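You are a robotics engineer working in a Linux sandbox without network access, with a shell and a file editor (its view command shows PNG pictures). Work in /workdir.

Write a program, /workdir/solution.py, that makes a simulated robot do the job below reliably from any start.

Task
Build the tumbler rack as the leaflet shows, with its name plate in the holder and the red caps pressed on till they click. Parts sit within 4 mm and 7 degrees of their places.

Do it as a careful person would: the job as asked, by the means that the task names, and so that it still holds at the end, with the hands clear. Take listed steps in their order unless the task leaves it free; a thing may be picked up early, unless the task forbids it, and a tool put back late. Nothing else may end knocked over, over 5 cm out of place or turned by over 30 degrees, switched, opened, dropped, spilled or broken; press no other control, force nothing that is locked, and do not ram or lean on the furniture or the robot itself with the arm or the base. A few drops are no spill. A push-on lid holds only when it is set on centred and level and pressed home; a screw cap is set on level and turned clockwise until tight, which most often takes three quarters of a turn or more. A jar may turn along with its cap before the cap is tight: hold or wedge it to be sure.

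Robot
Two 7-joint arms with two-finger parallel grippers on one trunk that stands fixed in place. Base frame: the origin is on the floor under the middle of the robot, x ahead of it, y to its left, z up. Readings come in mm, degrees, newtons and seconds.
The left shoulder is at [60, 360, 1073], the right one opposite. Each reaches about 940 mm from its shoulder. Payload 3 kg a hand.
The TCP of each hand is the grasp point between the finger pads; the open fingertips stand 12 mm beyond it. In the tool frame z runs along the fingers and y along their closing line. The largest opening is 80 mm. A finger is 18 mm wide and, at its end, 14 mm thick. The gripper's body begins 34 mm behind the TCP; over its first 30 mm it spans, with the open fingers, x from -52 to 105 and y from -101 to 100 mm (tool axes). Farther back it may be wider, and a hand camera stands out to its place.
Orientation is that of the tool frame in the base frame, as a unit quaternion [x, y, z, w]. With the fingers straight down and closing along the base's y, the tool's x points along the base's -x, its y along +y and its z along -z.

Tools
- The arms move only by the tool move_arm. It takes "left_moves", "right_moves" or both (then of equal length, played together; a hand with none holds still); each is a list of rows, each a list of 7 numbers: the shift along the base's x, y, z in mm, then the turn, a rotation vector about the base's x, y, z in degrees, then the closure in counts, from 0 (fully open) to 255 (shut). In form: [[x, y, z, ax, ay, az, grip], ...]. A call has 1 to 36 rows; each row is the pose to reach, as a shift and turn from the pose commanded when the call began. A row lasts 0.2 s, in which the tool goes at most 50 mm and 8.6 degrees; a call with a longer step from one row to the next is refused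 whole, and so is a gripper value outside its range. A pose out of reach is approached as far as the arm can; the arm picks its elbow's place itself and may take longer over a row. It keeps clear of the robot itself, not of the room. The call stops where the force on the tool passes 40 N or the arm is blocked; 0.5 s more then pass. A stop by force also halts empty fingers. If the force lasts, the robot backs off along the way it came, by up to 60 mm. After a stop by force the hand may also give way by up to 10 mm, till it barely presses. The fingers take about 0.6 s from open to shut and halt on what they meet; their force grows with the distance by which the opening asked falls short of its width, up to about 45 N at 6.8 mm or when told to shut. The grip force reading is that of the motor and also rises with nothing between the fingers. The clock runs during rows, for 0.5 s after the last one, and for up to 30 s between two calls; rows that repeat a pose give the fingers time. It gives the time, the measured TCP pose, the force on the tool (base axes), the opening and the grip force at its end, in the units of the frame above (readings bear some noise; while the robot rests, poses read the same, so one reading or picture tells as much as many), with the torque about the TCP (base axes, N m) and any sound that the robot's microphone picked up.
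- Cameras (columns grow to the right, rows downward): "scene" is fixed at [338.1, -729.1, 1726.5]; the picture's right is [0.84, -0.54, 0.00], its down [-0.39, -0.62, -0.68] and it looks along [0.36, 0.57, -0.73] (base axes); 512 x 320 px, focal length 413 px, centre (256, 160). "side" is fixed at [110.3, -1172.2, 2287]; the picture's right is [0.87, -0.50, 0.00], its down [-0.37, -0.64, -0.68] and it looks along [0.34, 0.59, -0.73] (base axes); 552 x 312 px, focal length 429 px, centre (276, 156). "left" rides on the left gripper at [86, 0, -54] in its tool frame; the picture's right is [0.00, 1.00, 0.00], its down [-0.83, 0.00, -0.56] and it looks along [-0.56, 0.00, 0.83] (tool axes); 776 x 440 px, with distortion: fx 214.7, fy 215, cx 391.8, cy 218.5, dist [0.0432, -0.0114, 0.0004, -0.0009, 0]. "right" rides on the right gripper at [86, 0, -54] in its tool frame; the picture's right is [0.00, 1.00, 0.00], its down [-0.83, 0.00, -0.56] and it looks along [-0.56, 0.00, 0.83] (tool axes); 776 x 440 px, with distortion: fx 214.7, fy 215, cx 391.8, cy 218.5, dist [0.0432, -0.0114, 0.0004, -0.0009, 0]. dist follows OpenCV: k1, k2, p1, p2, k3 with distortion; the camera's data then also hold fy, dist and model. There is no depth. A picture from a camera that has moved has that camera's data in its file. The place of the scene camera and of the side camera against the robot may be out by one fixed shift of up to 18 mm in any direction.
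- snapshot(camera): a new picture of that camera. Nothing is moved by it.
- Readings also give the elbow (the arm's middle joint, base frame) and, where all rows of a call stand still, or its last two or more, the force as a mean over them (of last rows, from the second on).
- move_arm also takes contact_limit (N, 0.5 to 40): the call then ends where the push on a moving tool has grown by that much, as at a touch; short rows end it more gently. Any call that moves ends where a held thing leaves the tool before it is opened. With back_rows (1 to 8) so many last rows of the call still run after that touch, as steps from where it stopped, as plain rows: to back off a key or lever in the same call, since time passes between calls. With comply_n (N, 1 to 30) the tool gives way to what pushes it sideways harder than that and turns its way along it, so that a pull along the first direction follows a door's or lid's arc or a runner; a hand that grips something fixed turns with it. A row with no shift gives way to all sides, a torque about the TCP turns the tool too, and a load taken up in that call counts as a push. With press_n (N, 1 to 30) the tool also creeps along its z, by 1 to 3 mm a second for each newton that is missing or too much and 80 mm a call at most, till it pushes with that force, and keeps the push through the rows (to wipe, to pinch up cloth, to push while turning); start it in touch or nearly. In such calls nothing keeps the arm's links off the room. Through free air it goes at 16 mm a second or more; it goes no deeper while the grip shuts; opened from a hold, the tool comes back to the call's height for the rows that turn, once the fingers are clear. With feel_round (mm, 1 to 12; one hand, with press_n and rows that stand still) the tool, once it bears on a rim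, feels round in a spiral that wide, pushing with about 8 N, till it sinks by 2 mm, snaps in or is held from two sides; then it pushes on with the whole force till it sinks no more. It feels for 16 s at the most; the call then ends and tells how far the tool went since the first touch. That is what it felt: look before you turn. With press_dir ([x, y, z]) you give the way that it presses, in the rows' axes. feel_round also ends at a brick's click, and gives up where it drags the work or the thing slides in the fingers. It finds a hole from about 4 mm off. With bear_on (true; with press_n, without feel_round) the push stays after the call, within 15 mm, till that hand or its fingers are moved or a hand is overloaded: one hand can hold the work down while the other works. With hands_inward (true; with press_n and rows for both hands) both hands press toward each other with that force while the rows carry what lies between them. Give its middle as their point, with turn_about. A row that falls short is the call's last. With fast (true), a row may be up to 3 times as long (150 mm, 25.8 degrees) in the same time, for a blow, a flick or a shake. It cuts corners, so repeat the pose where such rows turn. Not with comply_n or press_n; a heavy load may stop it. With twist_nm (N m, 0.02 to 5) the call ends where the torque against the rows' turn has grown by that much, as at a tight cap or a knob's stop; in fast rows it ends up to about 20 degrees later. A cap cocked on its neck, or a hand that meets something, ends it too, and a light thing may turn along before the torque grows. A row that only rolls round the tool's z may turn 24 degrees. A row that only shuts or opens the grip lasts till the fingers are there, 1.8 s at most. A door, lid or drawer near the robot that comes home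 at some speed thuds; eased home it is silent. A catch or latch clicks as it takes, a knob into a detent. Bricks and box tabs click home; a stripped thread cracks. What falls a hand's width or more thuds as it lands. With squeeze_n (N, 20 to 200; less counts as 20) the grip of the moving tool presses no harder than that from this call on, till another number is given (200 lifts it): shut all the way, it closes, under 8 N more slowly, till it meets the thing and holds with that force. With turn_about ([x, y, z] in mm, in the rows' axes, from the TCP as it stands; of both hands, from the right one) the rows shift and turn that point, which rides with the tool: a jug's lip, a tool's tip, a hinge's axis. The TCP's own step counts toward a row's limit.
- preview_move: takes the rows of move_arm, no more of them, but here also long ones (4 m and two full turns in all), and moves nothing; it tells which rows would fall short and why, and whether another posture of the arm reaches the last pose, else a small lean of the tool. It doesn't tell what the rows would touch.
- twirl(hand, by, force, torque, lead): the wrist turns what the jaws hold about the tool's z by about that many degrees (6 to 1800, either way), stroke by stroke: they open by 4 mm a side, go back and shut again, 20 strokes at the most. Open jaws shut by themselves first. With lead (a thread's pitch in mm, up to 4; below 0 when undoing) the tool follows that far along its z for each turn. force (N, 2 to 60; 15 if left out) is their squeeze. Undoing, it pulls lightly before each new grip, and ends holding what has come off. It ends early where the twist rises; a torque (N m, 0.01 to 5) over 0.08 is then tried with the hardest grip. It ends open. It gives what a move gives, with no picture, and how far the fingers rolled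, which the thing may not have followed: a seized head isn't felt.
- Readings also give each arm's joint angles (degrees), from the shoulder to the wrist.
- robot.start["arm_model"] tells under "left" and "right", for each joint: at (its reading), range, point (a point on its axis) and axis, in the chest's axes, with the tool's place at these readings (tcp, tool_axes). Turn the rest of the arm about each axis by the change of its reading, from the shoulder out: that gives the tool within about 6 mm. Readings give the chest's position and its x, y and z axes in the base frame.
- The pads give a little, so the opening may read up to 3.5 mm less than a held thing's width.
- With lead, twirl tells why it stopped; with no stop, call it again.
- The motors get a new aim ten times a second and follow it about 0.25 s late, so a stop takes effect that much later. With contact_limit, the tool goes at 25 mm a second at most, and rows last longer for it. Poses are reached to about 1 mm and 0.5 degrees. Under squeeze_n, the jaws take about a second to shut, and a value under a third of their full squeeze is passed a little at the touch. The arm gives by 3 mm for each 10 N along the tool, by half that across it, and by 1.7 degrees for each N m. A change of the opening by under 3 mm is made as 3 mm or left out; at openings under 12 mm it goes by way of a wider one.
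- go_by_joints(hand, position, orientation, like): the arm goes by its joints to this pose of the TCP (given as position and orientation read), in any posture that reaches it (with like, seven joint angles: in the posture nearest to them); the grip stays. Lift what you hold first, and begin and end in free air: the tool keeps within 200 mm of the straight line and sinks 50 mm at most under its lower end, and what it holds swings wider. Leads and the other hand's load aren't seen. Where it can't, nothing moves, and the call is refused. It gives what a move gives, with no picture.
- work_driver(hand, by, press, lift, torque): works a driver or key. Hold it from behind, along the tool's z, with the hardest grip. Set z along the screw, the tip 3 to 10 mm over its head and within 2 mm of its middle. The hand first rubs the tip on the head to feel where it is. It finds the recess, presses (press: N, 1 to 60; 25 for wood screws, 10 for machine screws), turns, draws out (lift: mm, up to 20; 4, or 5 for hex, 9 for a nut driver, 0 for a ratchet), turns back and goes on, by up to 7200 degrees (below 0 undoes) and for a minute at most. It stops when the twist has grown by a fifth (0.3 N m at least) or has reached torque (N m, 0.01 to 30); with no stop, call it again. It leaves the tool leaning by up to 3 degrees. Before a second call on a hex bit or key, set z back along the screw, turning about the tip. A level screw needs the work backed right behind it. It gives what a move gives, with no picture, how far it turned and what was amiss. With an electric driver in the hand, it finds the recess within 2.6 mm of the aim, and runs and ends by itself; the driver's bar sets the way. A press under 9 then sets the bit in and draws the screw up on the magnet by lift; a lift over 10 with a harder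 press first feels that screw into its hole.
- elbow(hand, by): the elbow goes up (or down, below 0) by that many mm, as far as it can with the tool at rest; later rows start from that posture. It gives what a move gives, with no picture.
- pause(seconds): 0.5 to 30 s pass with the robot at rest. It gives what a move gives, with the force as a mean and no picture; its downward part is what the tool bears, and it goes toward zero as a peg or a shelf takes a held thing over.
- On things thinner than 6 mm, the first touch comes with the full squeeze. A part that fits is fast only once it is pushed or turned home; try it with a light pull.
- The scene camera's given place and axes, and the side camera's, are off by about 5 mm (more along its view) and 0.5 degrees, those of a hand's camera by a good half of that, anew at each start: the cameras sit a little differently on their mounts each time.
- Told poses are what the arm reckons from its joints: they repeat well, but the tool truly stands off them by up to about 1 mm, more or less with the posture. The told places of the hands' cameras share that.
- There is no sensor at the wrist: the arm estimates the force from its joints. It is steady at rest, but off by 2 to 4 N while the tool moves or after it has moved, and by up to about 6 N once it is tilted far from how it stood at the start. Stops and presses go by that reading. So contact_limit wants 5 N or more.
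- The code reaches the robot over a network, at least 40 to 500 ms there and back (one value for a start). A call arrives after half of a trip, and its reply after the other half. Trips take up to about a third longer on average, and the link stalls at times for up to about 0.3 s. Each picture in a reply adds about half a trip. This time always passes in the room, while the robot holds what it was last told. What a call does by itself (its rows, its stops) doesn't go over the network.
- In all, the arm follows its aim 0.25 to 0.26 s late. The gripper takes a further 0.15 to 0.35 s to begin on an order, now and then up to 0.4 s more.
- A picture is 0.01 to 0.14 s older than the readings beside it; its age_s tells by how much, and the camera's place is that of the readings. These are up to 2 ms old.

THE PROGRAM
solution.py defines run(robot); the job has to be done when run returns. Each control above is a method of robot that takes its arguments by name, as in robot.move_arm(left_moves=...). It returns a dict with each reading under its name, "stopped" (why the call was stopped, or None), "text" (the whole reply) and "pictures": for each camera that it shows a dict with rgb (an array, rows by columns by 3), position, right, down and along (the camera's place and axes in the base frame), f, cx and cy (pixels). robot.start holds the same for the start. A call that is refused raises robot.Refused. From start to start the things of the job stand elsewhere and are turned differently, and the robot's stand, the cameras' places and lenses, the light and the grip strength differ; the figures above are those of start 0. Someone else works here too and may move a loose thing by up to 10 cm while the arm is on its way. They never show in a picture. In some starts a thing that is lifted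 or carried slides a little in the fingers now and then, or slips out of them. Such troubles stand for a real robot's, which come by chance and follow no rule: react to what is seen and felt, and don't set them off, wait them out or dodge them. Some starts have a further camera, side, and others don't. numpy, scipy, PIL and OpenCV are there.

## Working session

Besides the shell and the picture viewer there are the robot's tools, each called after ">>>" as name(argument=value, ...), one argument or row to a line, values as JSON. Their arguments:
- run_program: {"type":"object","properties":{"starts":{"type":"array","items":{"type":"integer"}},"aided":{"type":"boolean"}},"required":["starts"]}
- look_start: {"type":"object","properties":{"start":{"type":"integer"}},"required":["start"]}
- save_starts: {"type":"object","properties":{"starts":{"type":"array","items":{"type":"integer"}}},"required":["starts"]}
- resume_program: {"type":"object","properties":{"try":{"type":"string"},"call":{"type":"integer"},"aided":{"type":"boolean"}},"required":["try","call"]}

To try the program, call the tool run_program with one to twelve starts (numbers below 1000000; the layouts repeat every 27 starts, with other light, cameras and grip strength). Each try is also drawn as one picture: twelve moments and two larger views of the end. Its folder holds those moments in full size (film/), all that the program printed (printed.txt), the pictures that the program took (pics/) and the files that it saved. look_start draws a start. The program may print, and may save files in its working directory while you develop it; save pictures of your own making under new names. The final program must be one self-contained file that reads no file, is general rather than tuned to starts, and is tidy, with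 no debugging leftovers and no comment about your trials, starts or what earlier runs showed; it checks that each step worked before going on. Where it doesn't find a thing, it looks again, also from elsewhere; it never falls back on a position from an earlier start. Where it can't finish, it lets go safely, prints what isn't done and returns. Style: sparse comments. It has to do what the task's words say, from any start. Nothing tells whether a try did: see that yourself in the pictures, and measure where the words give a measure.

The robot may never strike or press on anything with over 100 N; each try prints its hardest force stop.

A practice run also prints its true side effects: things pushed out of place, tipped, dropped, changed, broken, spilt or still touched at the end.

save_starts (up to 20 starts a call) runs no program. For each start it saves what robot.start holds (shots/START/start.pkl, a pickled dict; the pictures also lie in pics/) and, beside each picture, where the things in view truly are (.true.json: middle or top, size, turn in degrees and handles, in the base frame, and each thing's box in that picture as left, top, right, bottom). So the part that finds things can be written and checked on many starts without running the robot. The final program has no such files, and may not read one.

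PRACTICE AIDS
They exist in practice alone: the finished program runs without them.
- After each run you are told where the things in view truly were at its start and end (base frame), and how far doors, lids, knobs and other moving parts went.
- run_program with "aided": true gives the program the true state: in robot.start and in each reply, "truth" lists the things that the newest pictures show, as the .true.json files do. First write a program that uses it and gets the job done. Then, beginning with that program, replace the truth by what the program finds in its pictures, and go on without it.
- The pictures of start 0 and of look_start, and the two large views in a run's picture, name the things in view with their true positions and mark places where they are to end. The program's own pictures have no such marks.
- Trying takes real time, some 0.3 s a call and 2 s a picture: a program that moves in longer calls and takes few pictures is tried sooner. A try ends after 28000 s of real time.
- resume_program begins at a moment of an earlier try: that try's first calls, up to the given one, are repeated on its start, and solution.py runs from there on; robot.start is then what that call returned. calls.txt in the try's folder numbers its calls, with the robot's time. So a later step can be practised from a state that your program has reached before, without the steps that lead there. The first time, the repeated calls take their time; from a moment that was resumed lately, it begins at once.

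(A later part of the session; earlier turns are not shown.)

```bash
cd /workdir && cat src/60_scene.py
```

```text
# ---------------------------------------------------------------- what is where

class Part:
    def __init__(self, shape, pose):
        self.shape, self.pose, self.tries = shape, pose, 0

    @property
    def boxes(self):
        return placed(self.pose, self.shape.boxes)

    @property
    def middle(self):
        return apply(self.pose, self.shape.middle)


class Seat(Part):
    """A part's place in the floor's frame; depth is the way from its first touch to home."""

    def __init__(self, shape, depth, x, y, z, yaw=0.0):
        super().__init__(shape, upright(x, y, z, yaw))
        self.depth, self.filled = depth, False

    def misfit(self, pose):
        return norm(apply(pose, self.shape.middle) - self.middle) + np.radians(tilt_of(pose)) * self.shape.high[0] / 2

    def holds(self, pose):
        """Whether a part so posed is at least partly in this seat."""
        offs = pose[:3, 3] - self.pose[:3, 3], apply(pose, self.shape.middle) - self.middle
        return tilt_of(pose) < (45 if self.shape is PLATE else 20) and any(norm(off[:2]) < 8 and -4 < off[2] < self.depth for off in offs)


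def lies_over(points, pose, shape):
    return (abs(apply(inv(pose), points)[..., :2]) < shape.high[:2]).all(-1)


def rack_seats():
    foot = FLOOR_TOP - TENON
    return ([Seat(PLATE, TENON, -142, 0, foot, 90)]
            + [Seat(POST, TENON, x, y, foot) for x, y in square(POST_PITCH)]
            + [Seat(WALL, 80, x, y, FLOOR_TOP, 90 * bool(x)) for x, y in fourfold([(POST_PITCH, 0)])]
            + [Seat(LOWER, 79, x, 0, FLOOR_TOP, 90) for x in (-NOTCH, NOTCH)]
            + [Seat(UPPER, 79, 0, y, FLOOR_TOP) for y in (-NOTCH, NOTCH)]
            + [Seat(CAP, PEG_TOP - POST_TOP, x, y, foot + POST_TOP) for x, y in square(POST_PITCH)])


# What stands on the mats, in a mat's frame, and the furniture, from the table's front right corner.
PANEL_SLOTS = [shift(0, 31 * (k - 3.5), MAT_TOP) for k in range(8)]
PLATE_SLOT = upright(-90, 0, MAT_TOP, 90)
COMBS = join(box(x - 9, x + 9, -117, 117, 0, 34) for x in (-74, 74))
NESTS = join([box(77, 103, y - 13, y + 13, 0, 26.5) for y in (-93, -31, 31, 93)] + [box(-98, -82, -26, 26, 0, 22)])
TABLE_TOP = box(0, 800, 0, 1250, -60, 0)
FURNITURE = join([box(275, 600, -200, 23, 0, 86), box(330, 560, -200, -60, 0, 180), box(368, 520, 1010, 1250, 0, 50),
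                  box(40, 285, 1108, 1250, 0, 60), placed(shift(x=412) @ turn(Y * 30), box(0, 10, 280, 800, 0, 330))])
LAUNDRY = {"red": box(290, 590, -330, -25, 0, 150), "green": join([box(60, 270, 1005, 1108, 0, 4), FURNITURE[3:4]])}


class Scene:
    def __init__(self, arms):
        self.arms = arms
        self.mounts = dict.fromkeys(HANDS, MOUNT)
        self.seats, self.loose, self.mats = rack_seats(), [], {}
        self.floor = self.corner = None
        self.panel_lost = False  # it might be standing on top of the rack
        self.rack_missed = 0  # in how many pictures in a row

    @property
    def ground(self):
        return join([placed(self.corner, TABLE_TOP)] + [placed(mat, MAT.boxes) for mat in self.mats.values()])

    @property
    def fixtures(self):
        return join(map(placed, (self.mats["left"], self.mats["right"], self.corner), (COMBS, NESTS, FURNITURE)))

    @property
    def clutter(self):
        return grown(placed(self.corner, join([FURNITURE, LAUNDRY["green"]])), 8)

    def look(self, hand):
        picture = self.arms.robot.snapshot(camera=hand)["pictures"][hand]
        tool = self.arms.tool(hand)
        fingers = placed(tool, grown(join([finger_boxes(self.arms.gap(hand) + 4), PALM[:1]]), 2))
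        view = View(picture, tool @ self.mounts[hand], join([fingers, self.arms.boxes(OTHER[hand])]))
        view.hand, view.tool = hand, tool
        LOG.view(view, self)  # DEV
        return view

    def level(self, points):
        on_mat = sum(lies_over(points, mat, MAT) for mat in self.mats.values())
        return TABLE + np.maximum(FLOOR_TOP * lies_over(points, self.floor, FLOOR), MAT_TOP * on_mat)

    def is_safe(self, point):
        """Whether a part lying there is well on the table and within reach."""
        return (apply(inv(self.corner), point)[:2] > 35).all() and point[0] < 920

    def rack(self):
        """The floor with the parts that sit on it."""
        parts = [seat for seat in self.seats if seat.filled]
        return Shape("rack", "tan", [FLOOR.edges, HOLDER.edges] + [placed_edges(p.pose, p.shape.edges) for p in parts],
                     [FLOOR.boxes] + [p.boxes for p in parts])

    def rack_boxes(self):
        return placed(self.floor, join([FLOOR.boxes] + [seat.boxes for seat in self.seats if seat.filled]))

    def work_place(self):
        """Where the floor is best built on: squared up, as near as it is borne, and between the mats."""
        pose = upright(0, 0, self.floor[2, 3], 90 * round(yaw_of(self.floor) / 90))
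        outline = apply(pose, corners(FLOOR.boxes))
        right = apply(self.mats["right"], corners(MAT.boxes))[:, 1].max() - outline[:, 1].min() + 14
        left = apply(self.mats["left"], corners(MAT.boxes))[:, 1].min() - outline[:, 1].max() - 14
        x = self.corner[0, 3] + 12 - min(apply(pose, seat.middle)[0] for seat in self.seats)
        return shift(min(x, self.floor[0, 3]), np.clip(0, right, left) if right < left else (right + left) / 2) @ pose

    def parts(self, without=None):
        seated = [Part(s.shape, self.floor @ s.pose) for s in self.seats if s.filled and s is not without]
        return [Part(FLOOR, self.floor)] + seated + [part for part in self.loose if part is not without]

    def screens(self, without=None):
        return join([self.fixtures] + [part.boxes for part in self.parts(without)])

    def obstacles(self):
        if self.corner is None:
            return NO_BOXES
        return join([self.ground, self.screens()] + [placed(self.floor, box(-150, 150, -150, 150, 0, 195))] * self.panel_lost)

    def open_seats(self, shape):
        return [seat for seat in self.seats if seat.shape is shape and not seat.filled]

    def plate_slots(self):
        return self.mats["right"] @ PLATE_SLOT, self.floor @ self.seats[0].pose

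    def at_hand(self, shape):
        return [part for part in self.loose if part.shape is shape]

    def missing(self, shape):
        return len(self.open_seats(shape)) - len(self.at_hand(shape))

    def map_table(self, views):
        """Finds the floor, the mats and the table's corner, and sets the cameras right by the floor."""
        fits = [(view, find_floor(view)) for view in views]
        fits = [(view, fit.pose) for view, fit in fits if fit.score > 0.68 and fit.count > 300]
        if any(sum(view.hand == hand for view, _ in fits) < 2 for hand in HANDS):
            raise Setback("the rack floor is not found")
        fits = [(view, pose @ turn(Z * 90 * round(wrap(yaw_of(fits[0][1]) - yaw_of(pose)) / 90))) for view, pose in fits]
        sides = [turn(Z * yaw) for yaw in (0, 90, 180, 270)]
        scores = [sum(Fit(HOLDER, pose @ side, [view], (0.5, 0.5, 0.5, 0.1, 0.1, 0.1), reaches=(2,)).score ** 2
                      for view, pose in fits) for side in sides]
        LOG('holder', np.array(scores))  # DEV
        side = sides[int(np.argmax(scores))]
        self.mounts, self.floor, misfit = calibrate([(v.hand, v.tool, inv(v.camera) @ pose @ side) for v, pose in fits])
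        if misfit > 6 or max(scores) < 1.3 * sorted(scores)[-2]:
            raise Setback("the pictures of the rack floor do not agree")
        for view in views:
            view.camera = view.tool @ self.mounts[view.hand]
        for hand, side in SIDE.items():
            fit = find_mat(views, sorted((0, 640 * side)), placed(self.floor, FLOOR.boxes))
            LOG('mat', fit.pose, fit.score)  # DEV
            if fit.score < 0.3:
                raise Setback(f"the {hand} mat is not found")
            self.mats[hand] = fit.pose
        self.corner = shift(*find_table_corner(views, self.mats["right"][1, 3] - [400, 140]), TABLE)

    def follow_mats(self, views):
        """Notes where a mat and the parts on it now lie if it has been pushed."""
        screens = join(part.boxes for part in self.parts())
        for hand, mat in self.mats.items():
            known = Fit(MAT, mat, views, (1, 1, 0.1, 0.01, 0.01, 0.3), screens, (2,))
            found = find_mat(views, mat[1, 3] + [-260, 260], screens)
            LOG('  mat', hand, known.score, known.count, found.score, step_between(mat, found.pose))  # DEV
            if min(known.count, found.count) > 150 and found.score > known.score + 0.1 and close_to(found.pose, mat, 120, 20):
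                self.mats[hand] = found.pose
                for part in self.loose:
                    if lies_over(part.middle, mat, MAT):
                        part.pose = found.pose @ inv(mat) @ part.pose

    def clashes(self, shape, pose, slack):
        """The known parts that the shape would run into; on the rack, panels of different kinds may interlock."""
        return [part for part in self.parts() if clearance(placed(pose, shape.boxes), part.boxes) < -slack
                and (part in self.loose or part.shape is shape or not (shape in PANELS and part.shape in PANELS))]

    def has_room(self, shape, pose, slack):
        """Whether the shape could be there, given that loose parts of other shapes may have been pushed aside."""
        return (clearance(placed(pose, shape.boxes), self.ground) > -slack
                and all(part in self.loose and part.shape is not shape for part in self.clashes(shape, pose, slack)))

    def accept(self, shape, fit, views, least=0.5):
        """Notes a fitted part as loose or as sitting in a seat, if the fit is to be believed."""
        part = Part(shape, right_way_up(fit.pose, views) if shape is CAP else fit.pose)
        if shape is PLATE and not any(close_to(part.pose, slot, 6, 5) for slot in self.plate_slots()):
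            name = lettering(part.pose, views, self.screens())
            part.pose = part.pose @ PLATE.swung(Y * 180 * (name < 0))
            LOG('  ink', 100 * name)  # DEV
            least = 0.72 if abs(name) > 0.015 else np.inf
        seats = [seat for seat in self.open_seats(shape) if seat.holds(inv(self.floor) @ part.pose)]
        clashes = self.clashes(shape, fit.pose, 4)
        plain = fit.score + coloured(shape, fit.pose, views, self.screens()) > 1.55 and fit.count > 120
        room = self.has_room(shape, fit.pose, 8) if plain else self.has_room(shape, fit.pose, 4) and not clashes
        good = fit.score > least and fit.count > 30 and is_there(shape, fit, views, self.screens()) and bool(seats or room)
        LOG('  found' if good else '  not', shape.name, part.pose, fit.score, fit.count, coloured(shape, fit.pose, views, self.screens()), len(seats), [p.shape.name for p in clashes])  # DEV
        if good and seats and shape is not CAP and seats[0].misfit(inv(self.floor) @ part.pose) < 3:
            seats[0].filled = True
        elif good:
            later = STEPS[STEPS.index(shape) + 1:]
            self.loose = [other for other in self.loose if other not in clashes or other.shape not in later] + [part]
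        return good

    def find_in_stands(self, views):
        """Looks for the panels in their comb, and for the plate in its stand and in its holder."""
        def nearest(pose):
            return sorted(views, key=lambda view: norm(view.eye - pose[:3, 3]))[:3]

        slots, near = [self.mats["left"] @ slot for slot in PANEL_SLOTS], nearest(self.mats["left"])
        for slot in slots:
            others = join(placed(other, WALL.boxes) for other in slots if other is not slot)
            shape = max(PANELS, key=lambda s: coloured(s, slot, near, others))
            if self.missing(shape) > 0 and not self.clashes(shape, slot, 1):
                fit = polished(shape, lambda pose: Fit(shape, pose, near, (4, 3, 1, 1, 0.5, 2), others, (3, 2)), [slot], (0, 1))
                if abs((inv(slot) @ fit.pose)[1, 3]) < 5:
                    self.accept(shape, fit, near, 0.38)
        stand, holder = self.plate_slots()
        if self.missing(PLATE) > 0:
            guesses = [stand @ shift(y=y) for y in (-3, 0, 3)]
            self.accept(PLATE, fit_loose(PLATE, guesses, nearest(stand), self.screens(), self.level), nearest(stand), 0.6)
        if self.missing(PLATE) > 0:
            self.accept(PLATE, fit_seated(PLATE, holder, nearest(holder), self.screens()), nearest(holder), 0.7)

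    def evidence(self, shape, view):
        """Per pixel: a vote on a further part of this shape, and the distance up to which it holds."""
        screens = self.screens()
        if shape is PLATE:
            image = white_evidence(view, self.ground[:1], join([self.ground[1:], screens]), self.clutter)
        else:
            laundry = placed(self.corner, LAUNDRY.get(shape.colour, NO_BOXES))
            image = colour_evidence(view, shape.colour, join([laundry] + [p.boxes for p in self.parts() if p.shape is shape]))
        if shape in (POST, PLATE):
            grid, bare = grid_seen(view, self.floor)
            image[view.shows(placed(self.floor, grown(FLOOR.boxes, 1))) & ~grid & ((image > 0) | (shape is POST))] = 0
            image[bare] = -1
        return np.dstack([cv2.GaussianBlur(np.float32(image), (0, 0), 1.2), view.distances(join([view.screens, screens])) + 6])

    def find_scattered(self, shape, views, around, radius):
        space = apply(self.corner, lattice((0, 0, 0), (470, 1120, 170 if shape in PANELS else 130), 5.0).reshape(-1, 3))
        space = space[norm(space[:, :2] - around[:2]) < radius]
        space = space[~inside(space, grown(placed(self.corner, FURNITURE), [8, 8, 50]))]
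        while self.missing(shape) > 0:
            screens = self.screens()
            images = [self.evidence(shape, view) for view in views]
            poses = [pose for group in likely_poses(shape, views, images, space, self.level)
                     for pose in [p for p in group if self.has_room(shape, p, 10 + shape.size[2] / 2)
                                  and coloured(shape, p, views, screens) > 0.4][:2]]
            groups = [variants(shape, pose, self.level) for pose in poses]
            if shape is PLATE:
                groups += plates_on_edge(views, self.floor, self.clutter, (space[:, 1].min(), space[:, 1].max()))
                groups += [[slot @ shift(x, 0, z) @ PLATE.swung(Y * spin) for x, z, spin in lattice((-8, 7, -32), (8, 15, 32), 8).reshape(-1, 3)]
                           for slot in self.plate_slots()]
            fits = [best_fit(fit_anywhere(shape, guess, views, (4, 4, 4, 4, 4, 8), screens) for guess in group) for group in groups]
            fits = sorted((fit for fit in fits if fit.count > 30 and self.has_room(shape, fit.pose, 8)), key=lambda fit: -fit.score)
            finals = (best_fit(fit_loose(shape, [end], views, screens, self.level) for end in either_end(shape, fit.pose))
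                      for fit in fits[:3])
            if not any(self.accept(shape, fit, views, 0.5 + (shape in PANELS) * 18 / (fit.count + 1)) for fit in finals):
                return

    def forget_absent(self, views):
        for part in list(self.loose):
            screens = self.screens(part)
            seen = sum(view.sees(apply(part.pose, part.shape.skin), screens)[1].mean() for view in views)
            if seen > 0.5 and coloured(part.shape, part.pose, views, screens) < 0.25:
                LOG('  forget', part.shape.name, part.pose)  # DEV
                self.loose.remove(part)

    def register(self, view, point, screens=NO_BOXES):
        """The floor's pose as this picture has it, most exact near the point."""
        rack = self.rack()
        screens = join([screens] + [part.boxes for part in self.loose])

        def fit_from(pose):
            return Fit(rack, pose, [view], (3, 3, 1.5, 0.2, 0.2, 1), screens, frame=shift(*point))

        fit = fit_from(self.floor)
        if fit.count < 25:
            LOG('  register blind')  # DEV
            return self.floor
        enough = plain = 0.62
        if fit.score < plain:
            enough = np.clip(1.55 * np.median([fit_from(shift(*off) @ self.floor).score for off in circle(14, 5)]), 0.42, plain)
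            fit = best_fit([fit] + [fit_from(shift(*off) @ self.floor) for off in circle(2, 4)])
        if len(self.open_seats(WALL)) > 2:
            fit = on_right_bars(fit_from, fit)
        if fit.score < plain:
            found = find_floor(view, rack, yaw_of(self.floor)).pose
            found = polished(rack, fit_from, [fit.pose, upright(*found[:2, 3], TABLE, yaw_of(found))], (0, 1, 5))
            if fit.score < enough or found.score > fit.score + 0.08 and found.count > 200:
                fit, enough = found, max(enough, 0.52)
        LOG('  register', view.hand, fit.score, enough, fit.count, step_between(self.floor, fit.pose))  # DEV
        self.rack_missed = self.rack_missed + 1 if fit.score < enough else 0
        if self.rack_missed:
            raise Setback("the rack is not seen")
        at = apply(inv(fit.pose), point)
        self.floor = upright(*point[:2], TABLE, yaw_of(fit.pose)) @ shift(*-at[:2])
        return fit.pose

    def align(self, view, point, screens=NO_BOXES):
        """Sets a picture's camera right by the rack."""
        seen = self.register(view, point, screens)
        view.camera = self.floor @ inv(seen) @ view.camera
        return view

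    def confirm(self, view, part):
        """Measures a loose part anew."""
        screens = self.screens(part)
        lean = 0.7 if norm(step_between(part.pose, rested(part.shape, part.pose, self.level))) < 4 else 2

        def fit_from(pose):
            return Fit(part.shape, pose, [view], (2.5, 2.5, 1, lean, lean, 4), screens, frame=shift(*part.middle))

        fit = best_fit(fit_from(shift(*off) @ part.pose) for off in [(0, 0), *circle(3, 4)])
        LOG('  confirm', part.shape.name, fit.score, fit.count, coloured(part.shape, fit.pose, [view], screens), step_between(part.pose, fit.pose))  # DEV
        if not is_there(part.shape, fit, [view], screens):
            raise Setback(f"the {part.shape.name} is no longer where it was")
        part.pose = fit.pose

    def inspect(self, views, seat):
        """The part as it sits at a seat, and by how much it is out of place; None if there is none."""
        def fit_from(pose):
            return Fit(shape, pose, views, (1, 1, 3, 2, 2, 2), screens, (4, 2), pose)

        shape, screens, home = seat.shape, self.screens(seat), self.floor @ seat.pose
        seated = fit_seated(shape, home, views, screens)
        fit = polished(shape, fit_from, [raised(home, z) for z in np.arange(0, seat.depth + 5, 5)], (2, 3, 4))
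        LOG('  seated', seated.score, 'free', fit.score, step_between(home, fit.pose))  # DEV
        fit = seated if seated.score > fit.score - 0.12 else fit
        off = step_between(home @ shift(*shape.middle), fit.pose @ shift(*shape.middle))  # DEV
        LOG('  inspect', shape.name, fit.score, fit.count, coloured(shape, fit.pose, views, screens), off)  # DEV
        if is_there(shape, fit, views, screens):
            return Part(shape, fit.pose), seat.misfit(inv(self.floor) @ fit.pose)
        return None, np.inf
```

```bash
cd /workdir && cat src/70_plan.py
```

```text
# ---------------------------------------------------------------- planning

Grasp = collections.namedtuple("Grasp", "pose width opening cost")  # pose: the tool in the part's frame
Plan = collections.namedtuple("Plan", "hand part grasp seat target next_grasp", defaults=[None] * 3)
STAND_OFF = 55


def skimming(point, heading, pitch):
    """A tool pose above the point, with the lowest corner of its fingertips at that height."""
    return raised(tool_at(point, heading, pitch), 15.3 * np.cos(np.radians(abs(pitch) - 36.2)))


def post_grasps():
    holds = ((82, 0, 22, 0), (82, 0, 12, 1), (91, 0, 9, 3), (80, 5, 16, 2), (78, 11, 10, 4),
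             (58, 4, 16, 3), (58, 11, 10, 4), (30, 4, 16, 4), (34, 11, 10, 5))  # height, set back, play, cost
    skews = ((0, 28, 0), (45, 39.6, 3), (25, 37.2, 6), (65, 37.2, 6))  # heading, width, cost
    for side, pitch in itertools.product(range(0, 360, 90), [*range(-70, 71, 10), *wrap(np.arange(90, 271, 20))]):
        for (z, back, play, cost), (skew, width, extra) in itertools.product(holds, skews):
            yield Grasp(tool_at((0, 0, z), side + skew, pitch) @ shift(z=-back), width, width + play,
                        cost + extra + min(abs(pitch), 90) / 30 + (pitch < 0))
        if abs(pitch) > 80:
            yield Grasp(tool_at((0, 0, 4), side, pitch) @ shift(z=-3), 16, 30, 10)


def cap_grasps():
    for heading, pitch, (rise, opening) in itertools.product(
            range(0, 360, 15), (0, 10, 20, 28, 38, -20, -30, -35, -40, -45, -52), ((1.5, 52), (1.5, 42), (3.2, 44))):
        cost = abs(pitch) / 15 + (pitch < 0) + rise / 2 + (opening < 50)
        yield Grasp(CAP.swung(X * 180) @ skimming((0, 0, rise), heading, pitch), 34, opening, cost + 4)
        for back in (0, 3.5, 6.5) if abs(pitch) > 25 and opening > 42 else (0,):
            yield Grasp(turn(Z * heading) @ skimming((-back * np.sign(pitch), 0, rise), 0, pitch), 34, opening, cost + back ** 2 / 16)
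    for heading, back in itertools.product(range(0, 360, 15), (3, 8)):
        for pitch in (-120, -90, -60, 60, 90, 120):
            yield Grasp(tool_at((0, 0, 6), heading, pitch) @ shift(z=-back), 34, 46, 4 + back / 4)
        for roll in (-90, 90):
            yield Grasp(tool_at(CAP.middle, heading, 90) @ upright(0, 0, -back - 5, roll), 15, 25, 5 + back / 4)


def span_grasps(shape, spots, heading, pitches):
    """Grasps of a flat part from edge to edge, for when it lies on a face."""
    width = shape.size[0 if heading else 2]
    depths = [(0, 0.6 - shape.high[1], 2), (0, -7, 1), (0, -13, 0)]  # skew, depth of the fingertips, cost
    depths += [(skew * side, depth, cost) for side in (-1, 1)
               for skew, depth, cost in ((5, -4, 3), (10, -7, 3), (10, -14, 1), (16, -11, 4), (16, -18, 2))]
    for face, (x, z), about, pitch, (skew, depth, cost) in itertools.product((-90, 90), spots, (0, 180), pitches, depths):
        frame = shift(x, 0, z) @ turn(X * face) @ turn(Z * (heading + about)) @ turn(X * skew)
        yield Grasp(frame @ skimming((0, 0, depth), 0, pitch), width, width + 8, 3 + cost + abs(pitch) / 20 + abs(x) / 18)


def plate_grasps():
    for (heading, width), pitch in itertools.product(((0, 5), (90, 60), (180, 5), (270, 60)), range(-60, 61, 10)):
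        yield Grasp(tool_at((0, 0, 42), heading, pitch), width, width + 16, abs(pitch) / 12 + width / 30)
    for heading, pitch in itertools.product((0, 180), range(0, 360, 20)):
        yield Grasp(tool_at(PLATE.middle, heading, pitch) @ shift(z=-23), 5, 17, 5)
    yield from span_grasps(PLATE, ((0, 25), (-16, 25), (16, 25)), 0, (0, -20, 20, -35, 35))
    yield from span_grasps(PLATE, ((0, 11), (0, 25), (0, 35)), 90, (0, -20, 20, -35, 35, -45, 45))


def panel_grasps(shape):
    width, top = shape.size[1:]
    for x, heading, pitch in itertools.product((0, -18, 18, -60, 60), (0, 180), range(-40, 41, 10)):
        yield Grasp(tool_at((x, 0, top - 10 + abs(pitch) / 10), heading, pitch), width, 16, abs(pitch) / 12 + abs(x) / 25)
    for point, heading, pitch in itertools.product(face_band(104, 3, top - 3, 26), (0, 180), range(0, 360, 22)):
        yield Grasp(tool_at(point, heading, pitch), width, 16, 5 + abs(point[0]) / 40)
    yield from span_grasps(shape, [(x, top / 2) for x in (0, -18, 18, -52, 52, -77, 77, -96, 96)], 0, (0, -20, 20, -35, 35))


@functools.cache
def grasps(shape):
    """The ways to hold a shape, best first."""
    found = panel_grasps(shape) if shape in PANELS else {POST: post_grasps, CAP: cap_grasps, PLATE: plate_grasps}[shape]()
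    return sorted((g for g in found if clearance(placed(g.pose, PALM), shape.boxes, 3) > 2), key=lambda g: g.cost)


def from_above(grasp):
    return grasp.pose[2, 2] < -0.15


def ways_round(shape):
    return [turn(Z * yaw) for yaw in range(0, 360, shape.period or 15)]


def way_out(tool):
    """The direction in which open fingers best leave what lies between them."""
    closing = tool[:3, 1]
    return unit(Z - closing * closing[2]) if abs(closing[2]) < 0.7 and tool[2, 2] < -0.1 else -tool[:3, 2]


def swept(tool, gap, direction):
    return join(placed(moved(tool, direction * by), hand_boxes(gap)) for by in (0, 12, 30, STAND_OFF))


def strain(hand, tool):
    """What a tool pose costs the arm; infinite where it is out of reach."""
    reach = spare_reach(hand, tool)
    if reach < 5 or tool[2, 2] > 0.2 or reach > 400:
        return np.inf
    twist, roll = wrist_angles(hand, tool)
    return 25 / (reach + 3) + 25 / (164 - abs(roll)) + (twist / 90) ** 4 if abs(roll) < 156 and twist < 120 else np.inf


def fingertip_at(point, heading, lean):
    """A tool pose whose shut fingertips touch the point from above."""
    tool = moved(tool_at(point, heading), np.r_[0, 0, 0, lean])
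    return tool @ shift(*np.clip(20 * tool[2, :3], -1, 1) * (9, 12, 12.3))


def route(hand, start, goal, body, things, laden):
    """Rows that lead over the things to a goal; a load is kept low, if need be by a way round."""
    def over(vias):
        poses = np.array([start] + way(hand, [start, *vias, goal], 9, 2.6))
        lowest = np.full(len(poses), min(start[2, 3], goal[2, 3])) if low else poses[:, 2, 3].copy()
        poses[:, 2, 3], heights = 0, lowest.copy()
        boxes = np.array([placed(pose, body) for pose in poses])
        blocked = np.arange(len(poses))
        while len(blocked) and heights.max() < 1100:
            lifted = boxes[blocked]
            lifted[:, :, 0, 2] += heights[blocked, None]
            blocked = blocked[clearances(join(lifted), things, margin).reshape(len(blocked), -1).min(1) < margin]
            heights[blocked] += 8
        heights[[0, -1]] = np.maximum(heights[[0, -1]], (start[2, 3], goal[2, 3]))
        apart = abs(np.subtract.outer(*[np.arange(len(poses))] * 2))
        poses[:, 2, 3] = (heights - 15 * np.maximum(apart - 3, 0)).max(1)
        strained = vias and max(strain(hand, pose) for pose in poses) == np.inf
        return np.inf if strained else (poses[:, 2, 3] - lowest + 40).sum(), list(poses)

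    stride, margin = (28, 14) if laden else (45, 22)
    low = laden and max(start[2, 2], goal[2, 2]) < -0.6
    if close_to(start, goal, 15, 8):
        return way(hand, [start, goal])
    halfway = way(hand, [start, goal], 5, 2)
    halfway = halfway[len(halfway) // 2]
    detours = [[moved(halfway, np.r_[x - halfway[0, 3], y, 0])] for x in (640, 720, 800) for y in (-90, 0, 90)]
    poses = min(map(over, [[], *detours] if low else [[]]), key=lambda option: option[0])[1]
    rows = poses[:1]
    for pose, following in zip(poses[1:], poses[2:]):
        if not close_to(rows[-1], following, stride, 8):
            rows.append(pose)
    return halting(hand, [start, poses[0]], stride) + rows[1:] + poses[-1:] * 2 + way(hand, [poses[-1], goal], stride)


def cheapest(branches, limit=np.inf):
    """The cheapest plan, with its cost, in a tree whose forks are iterators of (added cost, branch)."""
    order = itertools.count()
    queue = [(0.0, next(order), branches)]
    while queue:
        cost, _, branch = heapq.heappop(queue)
        if isinstance(branch, Plan):
            return cost, branch
        for extra, further in branch:
            if cost + extra < limit:
                heapq.heappush(queue, (cost + extra, next(order), further))
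    return np.inf, None


class Planner:
    """Finds how to get a part to a seat: straight, by way of the table, or by way of the other hand."""

    def __init__(self, scene, shape, shunned):
        self.scene, self.shape, self.shunned = scene, shape, shunned
        self.solid, self.things = join([scene.ground, scene.rack_boxes()]), join([scene.ground, scene.screens()])
        self.others = functools.cache(lambda part: join([scene.fixtures] + [p.boxes for p in scene.loose if p is not part]))
        self.free_seats, self.spots, self.takers, self.pushers = map(
            functools.cache, (self.find_seats, self.find_spots, self.find_takers, self.find_pushers))

    def effort(self, hand, tool):
        return strain(hand, tool) + 8 * sum(close_to(tool, pose, 10, 14) for pose in self.shunned[hand])

    def crowding(self, boxes, part):
        if clearance(boxes, self.solid, 2) < 0.3:
            return np.inf
        room = clearance(boxes, self.others(part), 12)
        return (12 - room) ** 2 / 30 if room > 0.5 else np.inf

    def cramp(self, hand, *tools):
        """The cost of bringing the forearm near to things."""
        room = clearance(join(wrist_boxes(hand, tool) for tool in tools), self.things, 28)
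        return 28 - room if room > 4 else np.inf

    def picks(self, parts, then):
        def reach(plan):
            tool = plan.part.pose @ plan.grasp.pose
            yield self.effort(plan.hand, tool), room(plan, tool)

        def room(plan, tool):
            boxes = join([swept(tool, plan.grasp.opening, way_out(tool)), swept(tool, plan.grasp.width, Z)])
            yield self.crowding(boxes, plan.part) + self.cramp(plan.hand, tool), then(plan)

        for part, hand, grasp in itertools.product(parts, HANDS, grasps(self.shape)):
            yield grasp.cost, reach(Plan(hand, part, grasp))

    def hardship(self, parts):
        """The cost of just taking up the easiest of the parts."""
        return cheapest(self.picks(parts, lambda plan: [(0, plan)]))[0]

    def openings(self):
        """The first moves; parts that have fallen on the rack or on other parts come before the rest."""
        scene, parts = self.scene, self.scene.at_hand(self.shape)
        rack = placed(scene.floor, box(-140, 140, -140, 140, 0, 200))
        fallen = [part for part in parts if clearance(part.boxes, join(
            [rack] + [placed(shift(z=25), other.boxes) for other in scene.loose if other is not part])) < -1]
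        return [(0, self.moves(fallen)), (200, self.moves([part for part in parts if part not in fallen]))]

    def moves(self, parts):
        """To take one of the parts, or to shove one that lies or leans badly."""
        lying = [part for part in parts if self.shape is CAP or abs(part.pose[2, 2]) < 0.8]
        hardship = self.hardship(parts)
        shove = cheapest(self.shoves(lying), hardship - 3)[1] if hardship > (11 if self.shape in PANELS else 9) else None
        yield 0, shove or self.picks(parts, self.onward)
        yield 40, self.rightings([part for part in parts if part.shape.period == 180 and abs(part.pose[2, 2]) > 0.6])
        yield 100, self.shoves(lying if hardship < np.inf else [])

    def onward(self, plan):
        yield 0, self.to_seats(plan)
        yield 5, self.to_spots(plan)
        yield 12, self.to_other_hand(plan)

    def to_place(self, plan, seat, pose):
        def room(target):
            tool = target @ plan.grasp.pose
            boxes = join([placed(tool, finger_boxes(plan.grasp.width)), swept(tool, plan.grasp.width + 14, Z)])
            yield self.crowding(boxes, plan.part) + self.cramp(plan.hand, tool), plan._replace(seat=seat, target=target)

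        for target in pose @ ways_round(self.shape) if from_above(plan.grasp) else ():
            swing = abs(wrap(yaw_of(target @ inv(plan.part.pose))))
            yield self.effort(plan.hand, target @ plan.grasp.pose) + swing / 200, room(target)

    def to_seats(self, plan):
        for rank, seat in enumerate(self.free_seats(plan.part)):
            yield 7 * rank ** 0.5, self.to_place(plan, seat, self.scene.floor @ seat.pose)

    def to_spots(self, plan):
        for cost, spot in self.spots(plan.part):
            yield cost, self.to_place(plan, None, spot)

    def find_seats(self, part):
        """The open seats that no other loose part lies across, the farthest first."""
        floor, home = self.scene.floor, SHOULDER["left" if self.shape in PANELS else "right"]
        seats = [seat for seat in self.scene.open_seats(self.shape)
                 if clearance(placed(floor, grown(seat.boxes, seat.depth * Z)), self.others(part)) > -1]
        return sorted(seats, key=lambda seat: -norm(apply(floor, seat.middle) - home))

    def find_spots(self, part):
        """Free places to stand a part on, each with the cost of taking it on from there."""
        scene, shape = self.scene, self.shape
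        spots = []
        for x, y in [(0, 0), *itertools.product((-112, -75, -40, 10), (-290, -240, -195, 190, 240))]:
            middle = scene.floor[:3, 3] + (x, y, 0)
            levels = scene.level(middle + CORNERS * 22)
            for yaw in {POST: (0, 30, 60), CAP: (0,)}.get(shape, ()):
                spot = upright(*middle[:2], levels[0], yaw_of(scene.floor) + yaw)
                if not np.ptp(levels) and clearance(placed(spot, grown(shape.boxes, [22, 22, -1])), scene.screens()) > 0:
                    near_edge = (x < -50) * shape.size[2] / 15
                    spots.append((cheapest(self.picks([Part(shape, spot)], self.to_seats), 25)[0] + near_edge, spot))
        return spots

    def find_takers(self, hand, part):
        """The grasps with which a hand may take a part over, each with the cost of going on with it."""
        takers = [(grasp.cost + cheapest(self.to_seats(Plan(hand, part, grasp)))[0], grasp)
                  for grasp in itertools.islice(filter(from_above, grasps(self.shape)), 100)]
        return sorted((taker for taker in takers if taker[0] < np.inf), key=lambda taker: taker[0])

    def to_other_hand(self, plan):
        def room(grasp):
            return swept(grasp.pose, min(grasp.width + 20, OPEN), -grasp.pose[:3, 2])

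        giver = room(plan.grasp)
        takers = (taker for taker in self.takers(OTHER[plan.hand], plan.part) if clearance(giver, room(taker[1]), 9) > 8)
        for cost, grasp in itertools.islice(takers, 4):
            yield cost, self.meetings(plan._replace(next_grasp=grasp))

    def overhang(self, part, pose, point):
        """How far a point lies outside of the places where the part, so posed, bears on things."""
        outline = apply(pose, self.shape.edges[:, :3])
        feet = np.float32(outline[inside(outline, grown(join([self.solid, self.others(part)]), 3.5)), :2])
        return max(0, -cv2.pointPolygonTest(cv2.convexHull(feet), tuple(point[:2]), True)) if len(feet) else np.inf

    def find_pushers(self, part):
        """The ways to set shut fingertips on a part without tipping it, best first."""
        sides = 28 * np.eye(3) if self.shape is CAP else (part.pose[:3, :3] * self.shape.size).T[np.argsort(-self.shape.size)]
        leans = [-pitch * turn(Z * toward)[:3, 1] for pitch in (15, 24, 31, 38, 48) for toward in (-70, -30, 0, 30, 70)] + [0 * Y]
        pushers = []
        for share in [(0, 0), (-0.25, 0), (0.25, 0), *itertools.product((-0.42, 0.42), (0, -0.3, 0.3))]:
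            above = part.middle + share @ sides[:2] + 300 * Z
            point = above - Z * free_sight(above, -Z[None], part.boxes)
            tipping = min(self.overhang(part, part.pose, point), norm(share @ sides[:2])) / 3
            for hand, heading, lean in itertools.product(HANDS, range(0, 360, 15), leans * (abs(share[0]) < 0.3 or len(pushers) < 40)):
                tool = fingertip_at(point, heading, lean)
                cost = self.effort(hand, tool) + 4 * norm(share) + tipping + norm(lean) / 20
                if cost < np.inf and self.crowding(swept(tool, 0, Z), part) < np.inf:
                    pushers.append((cost, hand, tool))
        return sorted(pushers, key=lambda pusher: pusher[0])

    def push(self, hand, part, tool, step):
        """The plan, if there is room for it, that draws a part along under shut fingertips."""
        tools = [moved(tool, by) for by in np.linspace(0, step, int(norm(step) / 12) + 2)]
        if strain(hand, tools[-1]) < np.inf:
            boxes = join(placed(tool, hand_boxes(0)) for tool in tools)
            yield (self.crowding(boxes, part) + self.cramp(hand, *tools) / 3,
                   Plan(hand, part, Grasp(inv(part.pose) @ tool, 0, 0, 0), target=moved(part.pose, step)))

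    def rightings(self, parts):
        """Plans that draw the top edge of a flat part away from what it leans on."""
        size = self.shape.size
        for part, share, hand, heading, lean, aside in itertools.product(
                parts, (0, -0.1, 0.1, -0.3, 0.3), HANDS, range(0, 360, 90), range(-45, 46, 15), (2, 4, 6)):
            face = part.pose[:3, 1] * np.copysign(1, part.pose[2, 1])
            away = unit(face * (1, 1, 0))
            top = apply(part.pose, self.shape.middle + size * (share, *np.copysign(0.5, part.pose[2, 1:3])))
            tool = fingertip_at(top + aside * away, yaw_of(part.pose) + heading, lean * away)
            if self.scene.is_safe(part.middle + away * size[2]) and self.crowding(swept(tool, 0, Z), part) < np.inf:
                yield (self.effort(hand, tool) + 8 * abs(share) + abs(lean) / 20 + aside / 2,
                       self.push(hand, part, tool, away * size[2] * (face[2] + 0.25)))

    def shoves(self, parts):
        """Plans that drag a part under the fingertips to where it can be taken."""
        def slide(part, step):
            up = upmost_axis(part.pose)
            steps = np.linspace(0, step, int(norm(step) / 12) + 2)
            underside = corners(part.boxes)[:, 2].max() - abs(up @ part.pose[:3, :3]) @ self.shape.size - TABLE
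            climbs = np.clip(steps @ up / -up[2], 0, MAT_TOP * (underside > MAT_TOP + 1))[:, None] * Z
            things = join([self.solid, self.others(part)])
            path = join(placed(moved(part.pose, by), self.shape.boxes) for by in steps + climbs)
            if (clearances(things, path, 0) > clearances(things, part.boxes, 0) - 1.5).all():
                for cost, hand, tool in self.pushers(part)[:1]:
                    yield cost, prospects(part, step, cost)

        def prospects(part, step, least):
            target = moved(part.pose, step)
            flat = rested(self.shape, target, self.scene.level)
            sinks = self.overhang(part, target, part.middle + step) and clearance(placed(flat, self.shape.boxes), self.solid) > -2
            after = Part(self.shape, flat if sinks else target)
            cost, plan = cheapest((cost, self.push(hand, part, tool, step)) for cost, hand, tool in self.pushers(part)[:150])
            if plan:
                yield cost - least, ease(plan, after)

        def ease(plan, after):
            scene = copy.copy(self.scene)
            scene.loose = [part for part in scene.loose if part is not plan.part]
            yield min(Planner(scene, self.shape, self.shunned).hardship([after]) / 3, 10 + abs(after.middle[0] - 680) / 10), plan

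        comb = self.scene.mats["left"]  # a drag across its teeth takes the mat along
        for part, heading, distance in itertools.product(parts, range(0, 360, 15), (20, 35, 60, 100, 150, 200)):
            step = turn(Z * heading)[:3, 0] * distance
            on_comb = lies_over(part.middle, comb, MAT) and part.middle[2] > TABLE + 25
            if self.scene.is_safe(part.middle + step) and not (on_comb and abs(step @ comb[:3, 1]) > 20):
                yield distance / (12 if self.shape is CAP else 50), slide(part, step)

    def meetings(self, plan):
        """Poses in the air at which both hands can hold the part, each coming from its own side."""
        def room(target):
            limbs = [join([placed(target @ pose, PALM), arm_boxes(hand, target @ pose)]) for hand, pose in holds.items()]
            if clearance(*limbs) > 5 and clearance(join(limbs + [placed(target, self.shape.boxes)]), things) > 25:
                yield 0, plan._replace(target=target)

        holds = {plan.hand: plan.grasp.pose, OTHER[plan.hand]: plan.next_grasp.pose}
        things = self.scene.screens(plan.part)
        square_on = shift(*-self.shape.middle)
        between = apply(holds["left"], -207 * Z) - apply(holds["right"], -207 * Z)
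        square_on = turn(Rotation.align_vectors([Y], [between])[0].as_rotvec(degrees=True)) @ square_on
        y = self.scene.floor[1, 3] - (0 if self.shape in PANELS else 200)
        for z, yaw, roll in itertools.product((950, 1030), (0, -30, 30), range(0, 360, 20)):
            target = upright(680, y, z, yaw) @ turn(Y * roll) @ square_on
            yield sum(self.effort(hand, target @ pose) + 1 + (target @ pose)[2, 2] for hand, pose in holds.items()) / 3, room(target)
```

```bash
cd /workdir && cat dev/L.py && cat src/01_dev.py && cat dev/ed.py && ls runs/033_start23 | head -20
```

```text
import glob,pickle,os,time,sys,json
from PIL import Image, ImageDraw
_src=''.join(open(f).read() for f in sorted(glob.glob('/workdir/src/[0-9]*.py')))
if open('/workdir/dev/_all.py').read()!=_src:
    _t='/workdir/dev/_all%d.tmp'%os.getpid(); open(_t,'w').write(_src); os.replace(_t,'/workdir/dev/_all.py')
from _all import *
np.set_printoptions(suppress=True,precision=2,linewidth=200)
from cam import load,stack
def told(p):
    T=np.eye(4); T[:3,:3]=Rotation.from_matrix(np.c_[p['right'],p['down'],p['along']]).as_matrix(); T[:3,3]=p['position']; return T
def toolp(p):
    T=np.eye(4); T[:3,:3]=Rotation.from_quat(p['quat']).as_matrix(); T[:3,3]=p['tcp']; return T
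def draw(view,items,s=2,crop=None,screens=NO_BOXES,flip=True):
    im=Image.fromarray(view.picture['rgb']); im=im.resize((int(im.width*s),int(im.height*s)),Image.BICUBIC); d=ImageDraw.Draw(im)
    for sh,pose in items:
        i=visible_edges(view,sh,pose,screens)
        if not len(i): continue
        t=Trace(view,sh,pose,i,2); m,st=t.misses(pose)
        for (u,v),mm in zip((t.pixels+.5)*s,m): d.rectangle([u-1,v-1,u,v],fill=(0,255,255) if abs(mm)<.8 else (255,0,255))
    if crop is not None: im=im.crop([int(c*s) for c in crop])
    return im.rotate(180) if flip and view.rgb.shape[1]==776 else im
def pic(view):
    p=dict(view.picture); p['position']=view.eye; p['right'],p['down'],p['along']=view.camera[:3,:3].T; return p
def rel(a,b): return step_between(np.eye(4),inv(a)@b)

def dl(run,pat='*'):
    return [dict(pickle.load(open(f,'rb')),file=os.path.basename(f)) for f in sorted(glob.glob('/workdir/runs/%s/d*_%s.pkl'%(run,pat)))]
def truth(s):
    out={}
    for f in glob.glob('/workdir/shots/%d/pics/*.true.json'%s):
        for t in json.load(open(f))['things']: out[(t['name'],tuple(t['centre']) if 'centre' in t else tuple(t.get('top',())))]=t
    return list(out.values())
def grid(ims,out,cols=2,labels=None):
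    W=max(i.width for i in ims);H=max(i.height for i in ims)
    M=Image.new('RGB',(W*cols,H*((len(ims)+cols-1)//cols)))
    for k,i in enumerate(ims):
        i=i.copy()
        if labels: ImageDraw.Draw(i).text((4,2),str(labels[k]),fill=(255,255,0),font_size=18,stroke_width=2,stroke_fill=(0,0,0))
        M.paste(i,((k%cols)*W,(k//cols)*H))
    M.save(out)
def img(d,s=1):
    im=Image.fromarray(d['picture']['rgb']).rotate(180); return im.resize((int(im.width*s),int(im.height*s)),Image.LANCZOS) if s!=1 else im
SURV=[0,4,9,11,13,16,17,18,19,21,23,24]
def mkview(d,mount=None):
    return View(d['picture'],d['tool']@mount if mount is not None else told(d['picture']),join([placed(d['tool'],grown(hand_boxes(d['gap'])[:8],3)),d['other']]))
SHAPES={s.name:s for s in (POST,WALL,LOWER,UPPER,PLATE,CAP)}
def rundir(run): return sorted(glob.glob('/workdir/runs/%s*'%run))[0]
def vlist(run): return sorted(int(os.path.basename(f)[1:-4]) for f in glob.glob(rundir(run)+'/v*.pkl'))
def vw(run,n):
    d=pickle.load(open(rundir(run)+'/v%03d.pkl'%n,'rb'))
    pics=sorted((f for f in glob.glob(rundir(run)+'/pics/*.png')),key=lambda f:int(os.path.basename(f).split('_')[0]))
    vs=vlist(run); f=pics[len(pics)-len(vs)+vs.index(n)]; assert d['hand'] in f
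    v=View(dict(d['picture'],rgb=np.array(Image.open(f).convert('RGB'))),d['camera'],d['screens']); v.hand,v.tool,v.gap,v.state,v.n=d['hand'],d['tool'],d['gap'],d['state'],n
    return v
def mkscene(state,arms=None):
    sc=Scene(arms); LOG.restore(sc,state); return sc
def mark(run,n): return mkscene(pickle.load(open(rundir(run)+'/m%03d.pkl'%n,'rb')))
import pickle, time, os, traceback  # DEV
np.set_printoptions(suppress=True, precision=1, linewidth=200)  # DEV
class _Log:  # DEV
    n = 0; t0 = time.time(); file = None; robot = None  # DEV
    def start(s, robot):  # DEV
        s.file = open('log.txt', 'w'); s.calls = 0  # DEV
        class Counted:  # DEV
            def __getattr__(c, name):  # DEV
                a = getattr(robot, name)  # DEV
                if not callable(a) or name == 'Refused': return a  # DEV
                def f(*x, **k):  # DEV
                    s.calls += 1; return a(*x, **k)  # DEV
                return f  # DEV
        return Counted()  # DEV
    def move(s, arms, batch, options):  # DEV
        r = arms.reading  # DEV
        extra = [l for l in r['text'].split('\n') if not l.startswith(('left_', 'right_', 'chest', 'time_s', 'left joints', 'right joints', 'stops so'))]  # DEV
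        for h, p in batch.items():  # DEV
            s('      #%d t%.0f' % (s.calls, r['time_s']), h[0], len(p), p[-1][:3, 3], lean_and_heading(h, p[-1])[[0, 1, 3]].round(), 'err', step_between(p[-1], arms.tool(h)), 'F', arms.force(h), 'M', np.round(r[h + '_moment'], 2).tolist() if options else '', 'gap', arms.gap(h), 'q', np.round(r[h + '_joint angles']).astype(int), options or '', ' | '.join(e[:200] for e in extra))  # DEV
    def state(s, scene):  # DEV
        d = {k: v for k, v in scene.__dict__.items() if k not in ('arms', 'seats', 'loose')}  # DEV
        return dict(d, loose=[(p.shape.name, p.pose) for p in scene.loose], filled=[q.filled for q in scene.seats])  # DEV
    def restore(s, scene, d):  # DEV
        d = dict(d); names = {q.shape.name: q.shape for q in scene.seats}  # DEV
        for q, f in zip(scene.seats, d.pop('filled')): q.filled = f  # DEV
        scene.loose = [Part(names[n], p) for n, p in d.pop('loose')]; scene.__dict__.update(d)  # DEV
    def view(s, view, scene):  # DEV
        s('      view #%d' % s.calls, view.hand)  # DEV
        pickle.dump(dict(hand=view.hand, tool=view.tool, camera=view.camera, screens=view.screens, gap=scene.arms.gap(view.hand), picture={k: v for k, v in view.picture.items() if k != 'rgb'}, state=s.state(scene)), open('v%03d.pkl' % s.calls, 'wb'))  # DEV
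    def mark(s, scene):  # DEV
        pickle.dump(s.state(scene), open('m%03d.pkl' % s.calls, 'wb')); s('MARK', s.calls, '%.0f s real' % (time.time() - s.t0))  # DEV
    def __call__(s, *a):  # DEV
        print(*['%.2f' % x if isinstance(x, (float, np.floating)) else ('%s yaw %.1f tilt %.1f' % (x[:3, 3], yaw_of(x), tilt_of(x)) if getattr(x, 'shape', 0) == (4, 4) else x) for x in a], flush=True, file=s.file)  # DEV
LOG = _Log()  # DEV
def sub(f,a,b,n=1):
    f='/workdir/src/'+f; s=open(f).read(); assert s.count(a)==n,(f,a,s.count(a)); open(f,'w').write(s.replace(a,b))
def between(f,a,b,new):
    f='/workdir/src/'+f; s=open(f).read(); assert s.count(a)==1,(a,s.count(a)); i=s.index(a); j=s.index(b,i) if b else len(s); open(f,'w').write(s[:i]+new+s[j:])
H,D,G,SH,V,F,A,S,P,B='00_head.py 01_dev.py 10_geom.py 20_shapes.py 30_view.py 40_find.py 50_arms.py 60_scene.py 70_plan.py 80_build.py'.split()
calls.txt
film
film.png
log.txt
m012.pkl
m020.pkl
m031.pkl
m059.pkl
m070.pkl
m078.pkl
m089.pkl
m112.pkl
m129.pkl
m152.pkl
m174.pkl
m185.pkl
m212.pkl
m233.pkl
m268.pkl
m280.pkl
```

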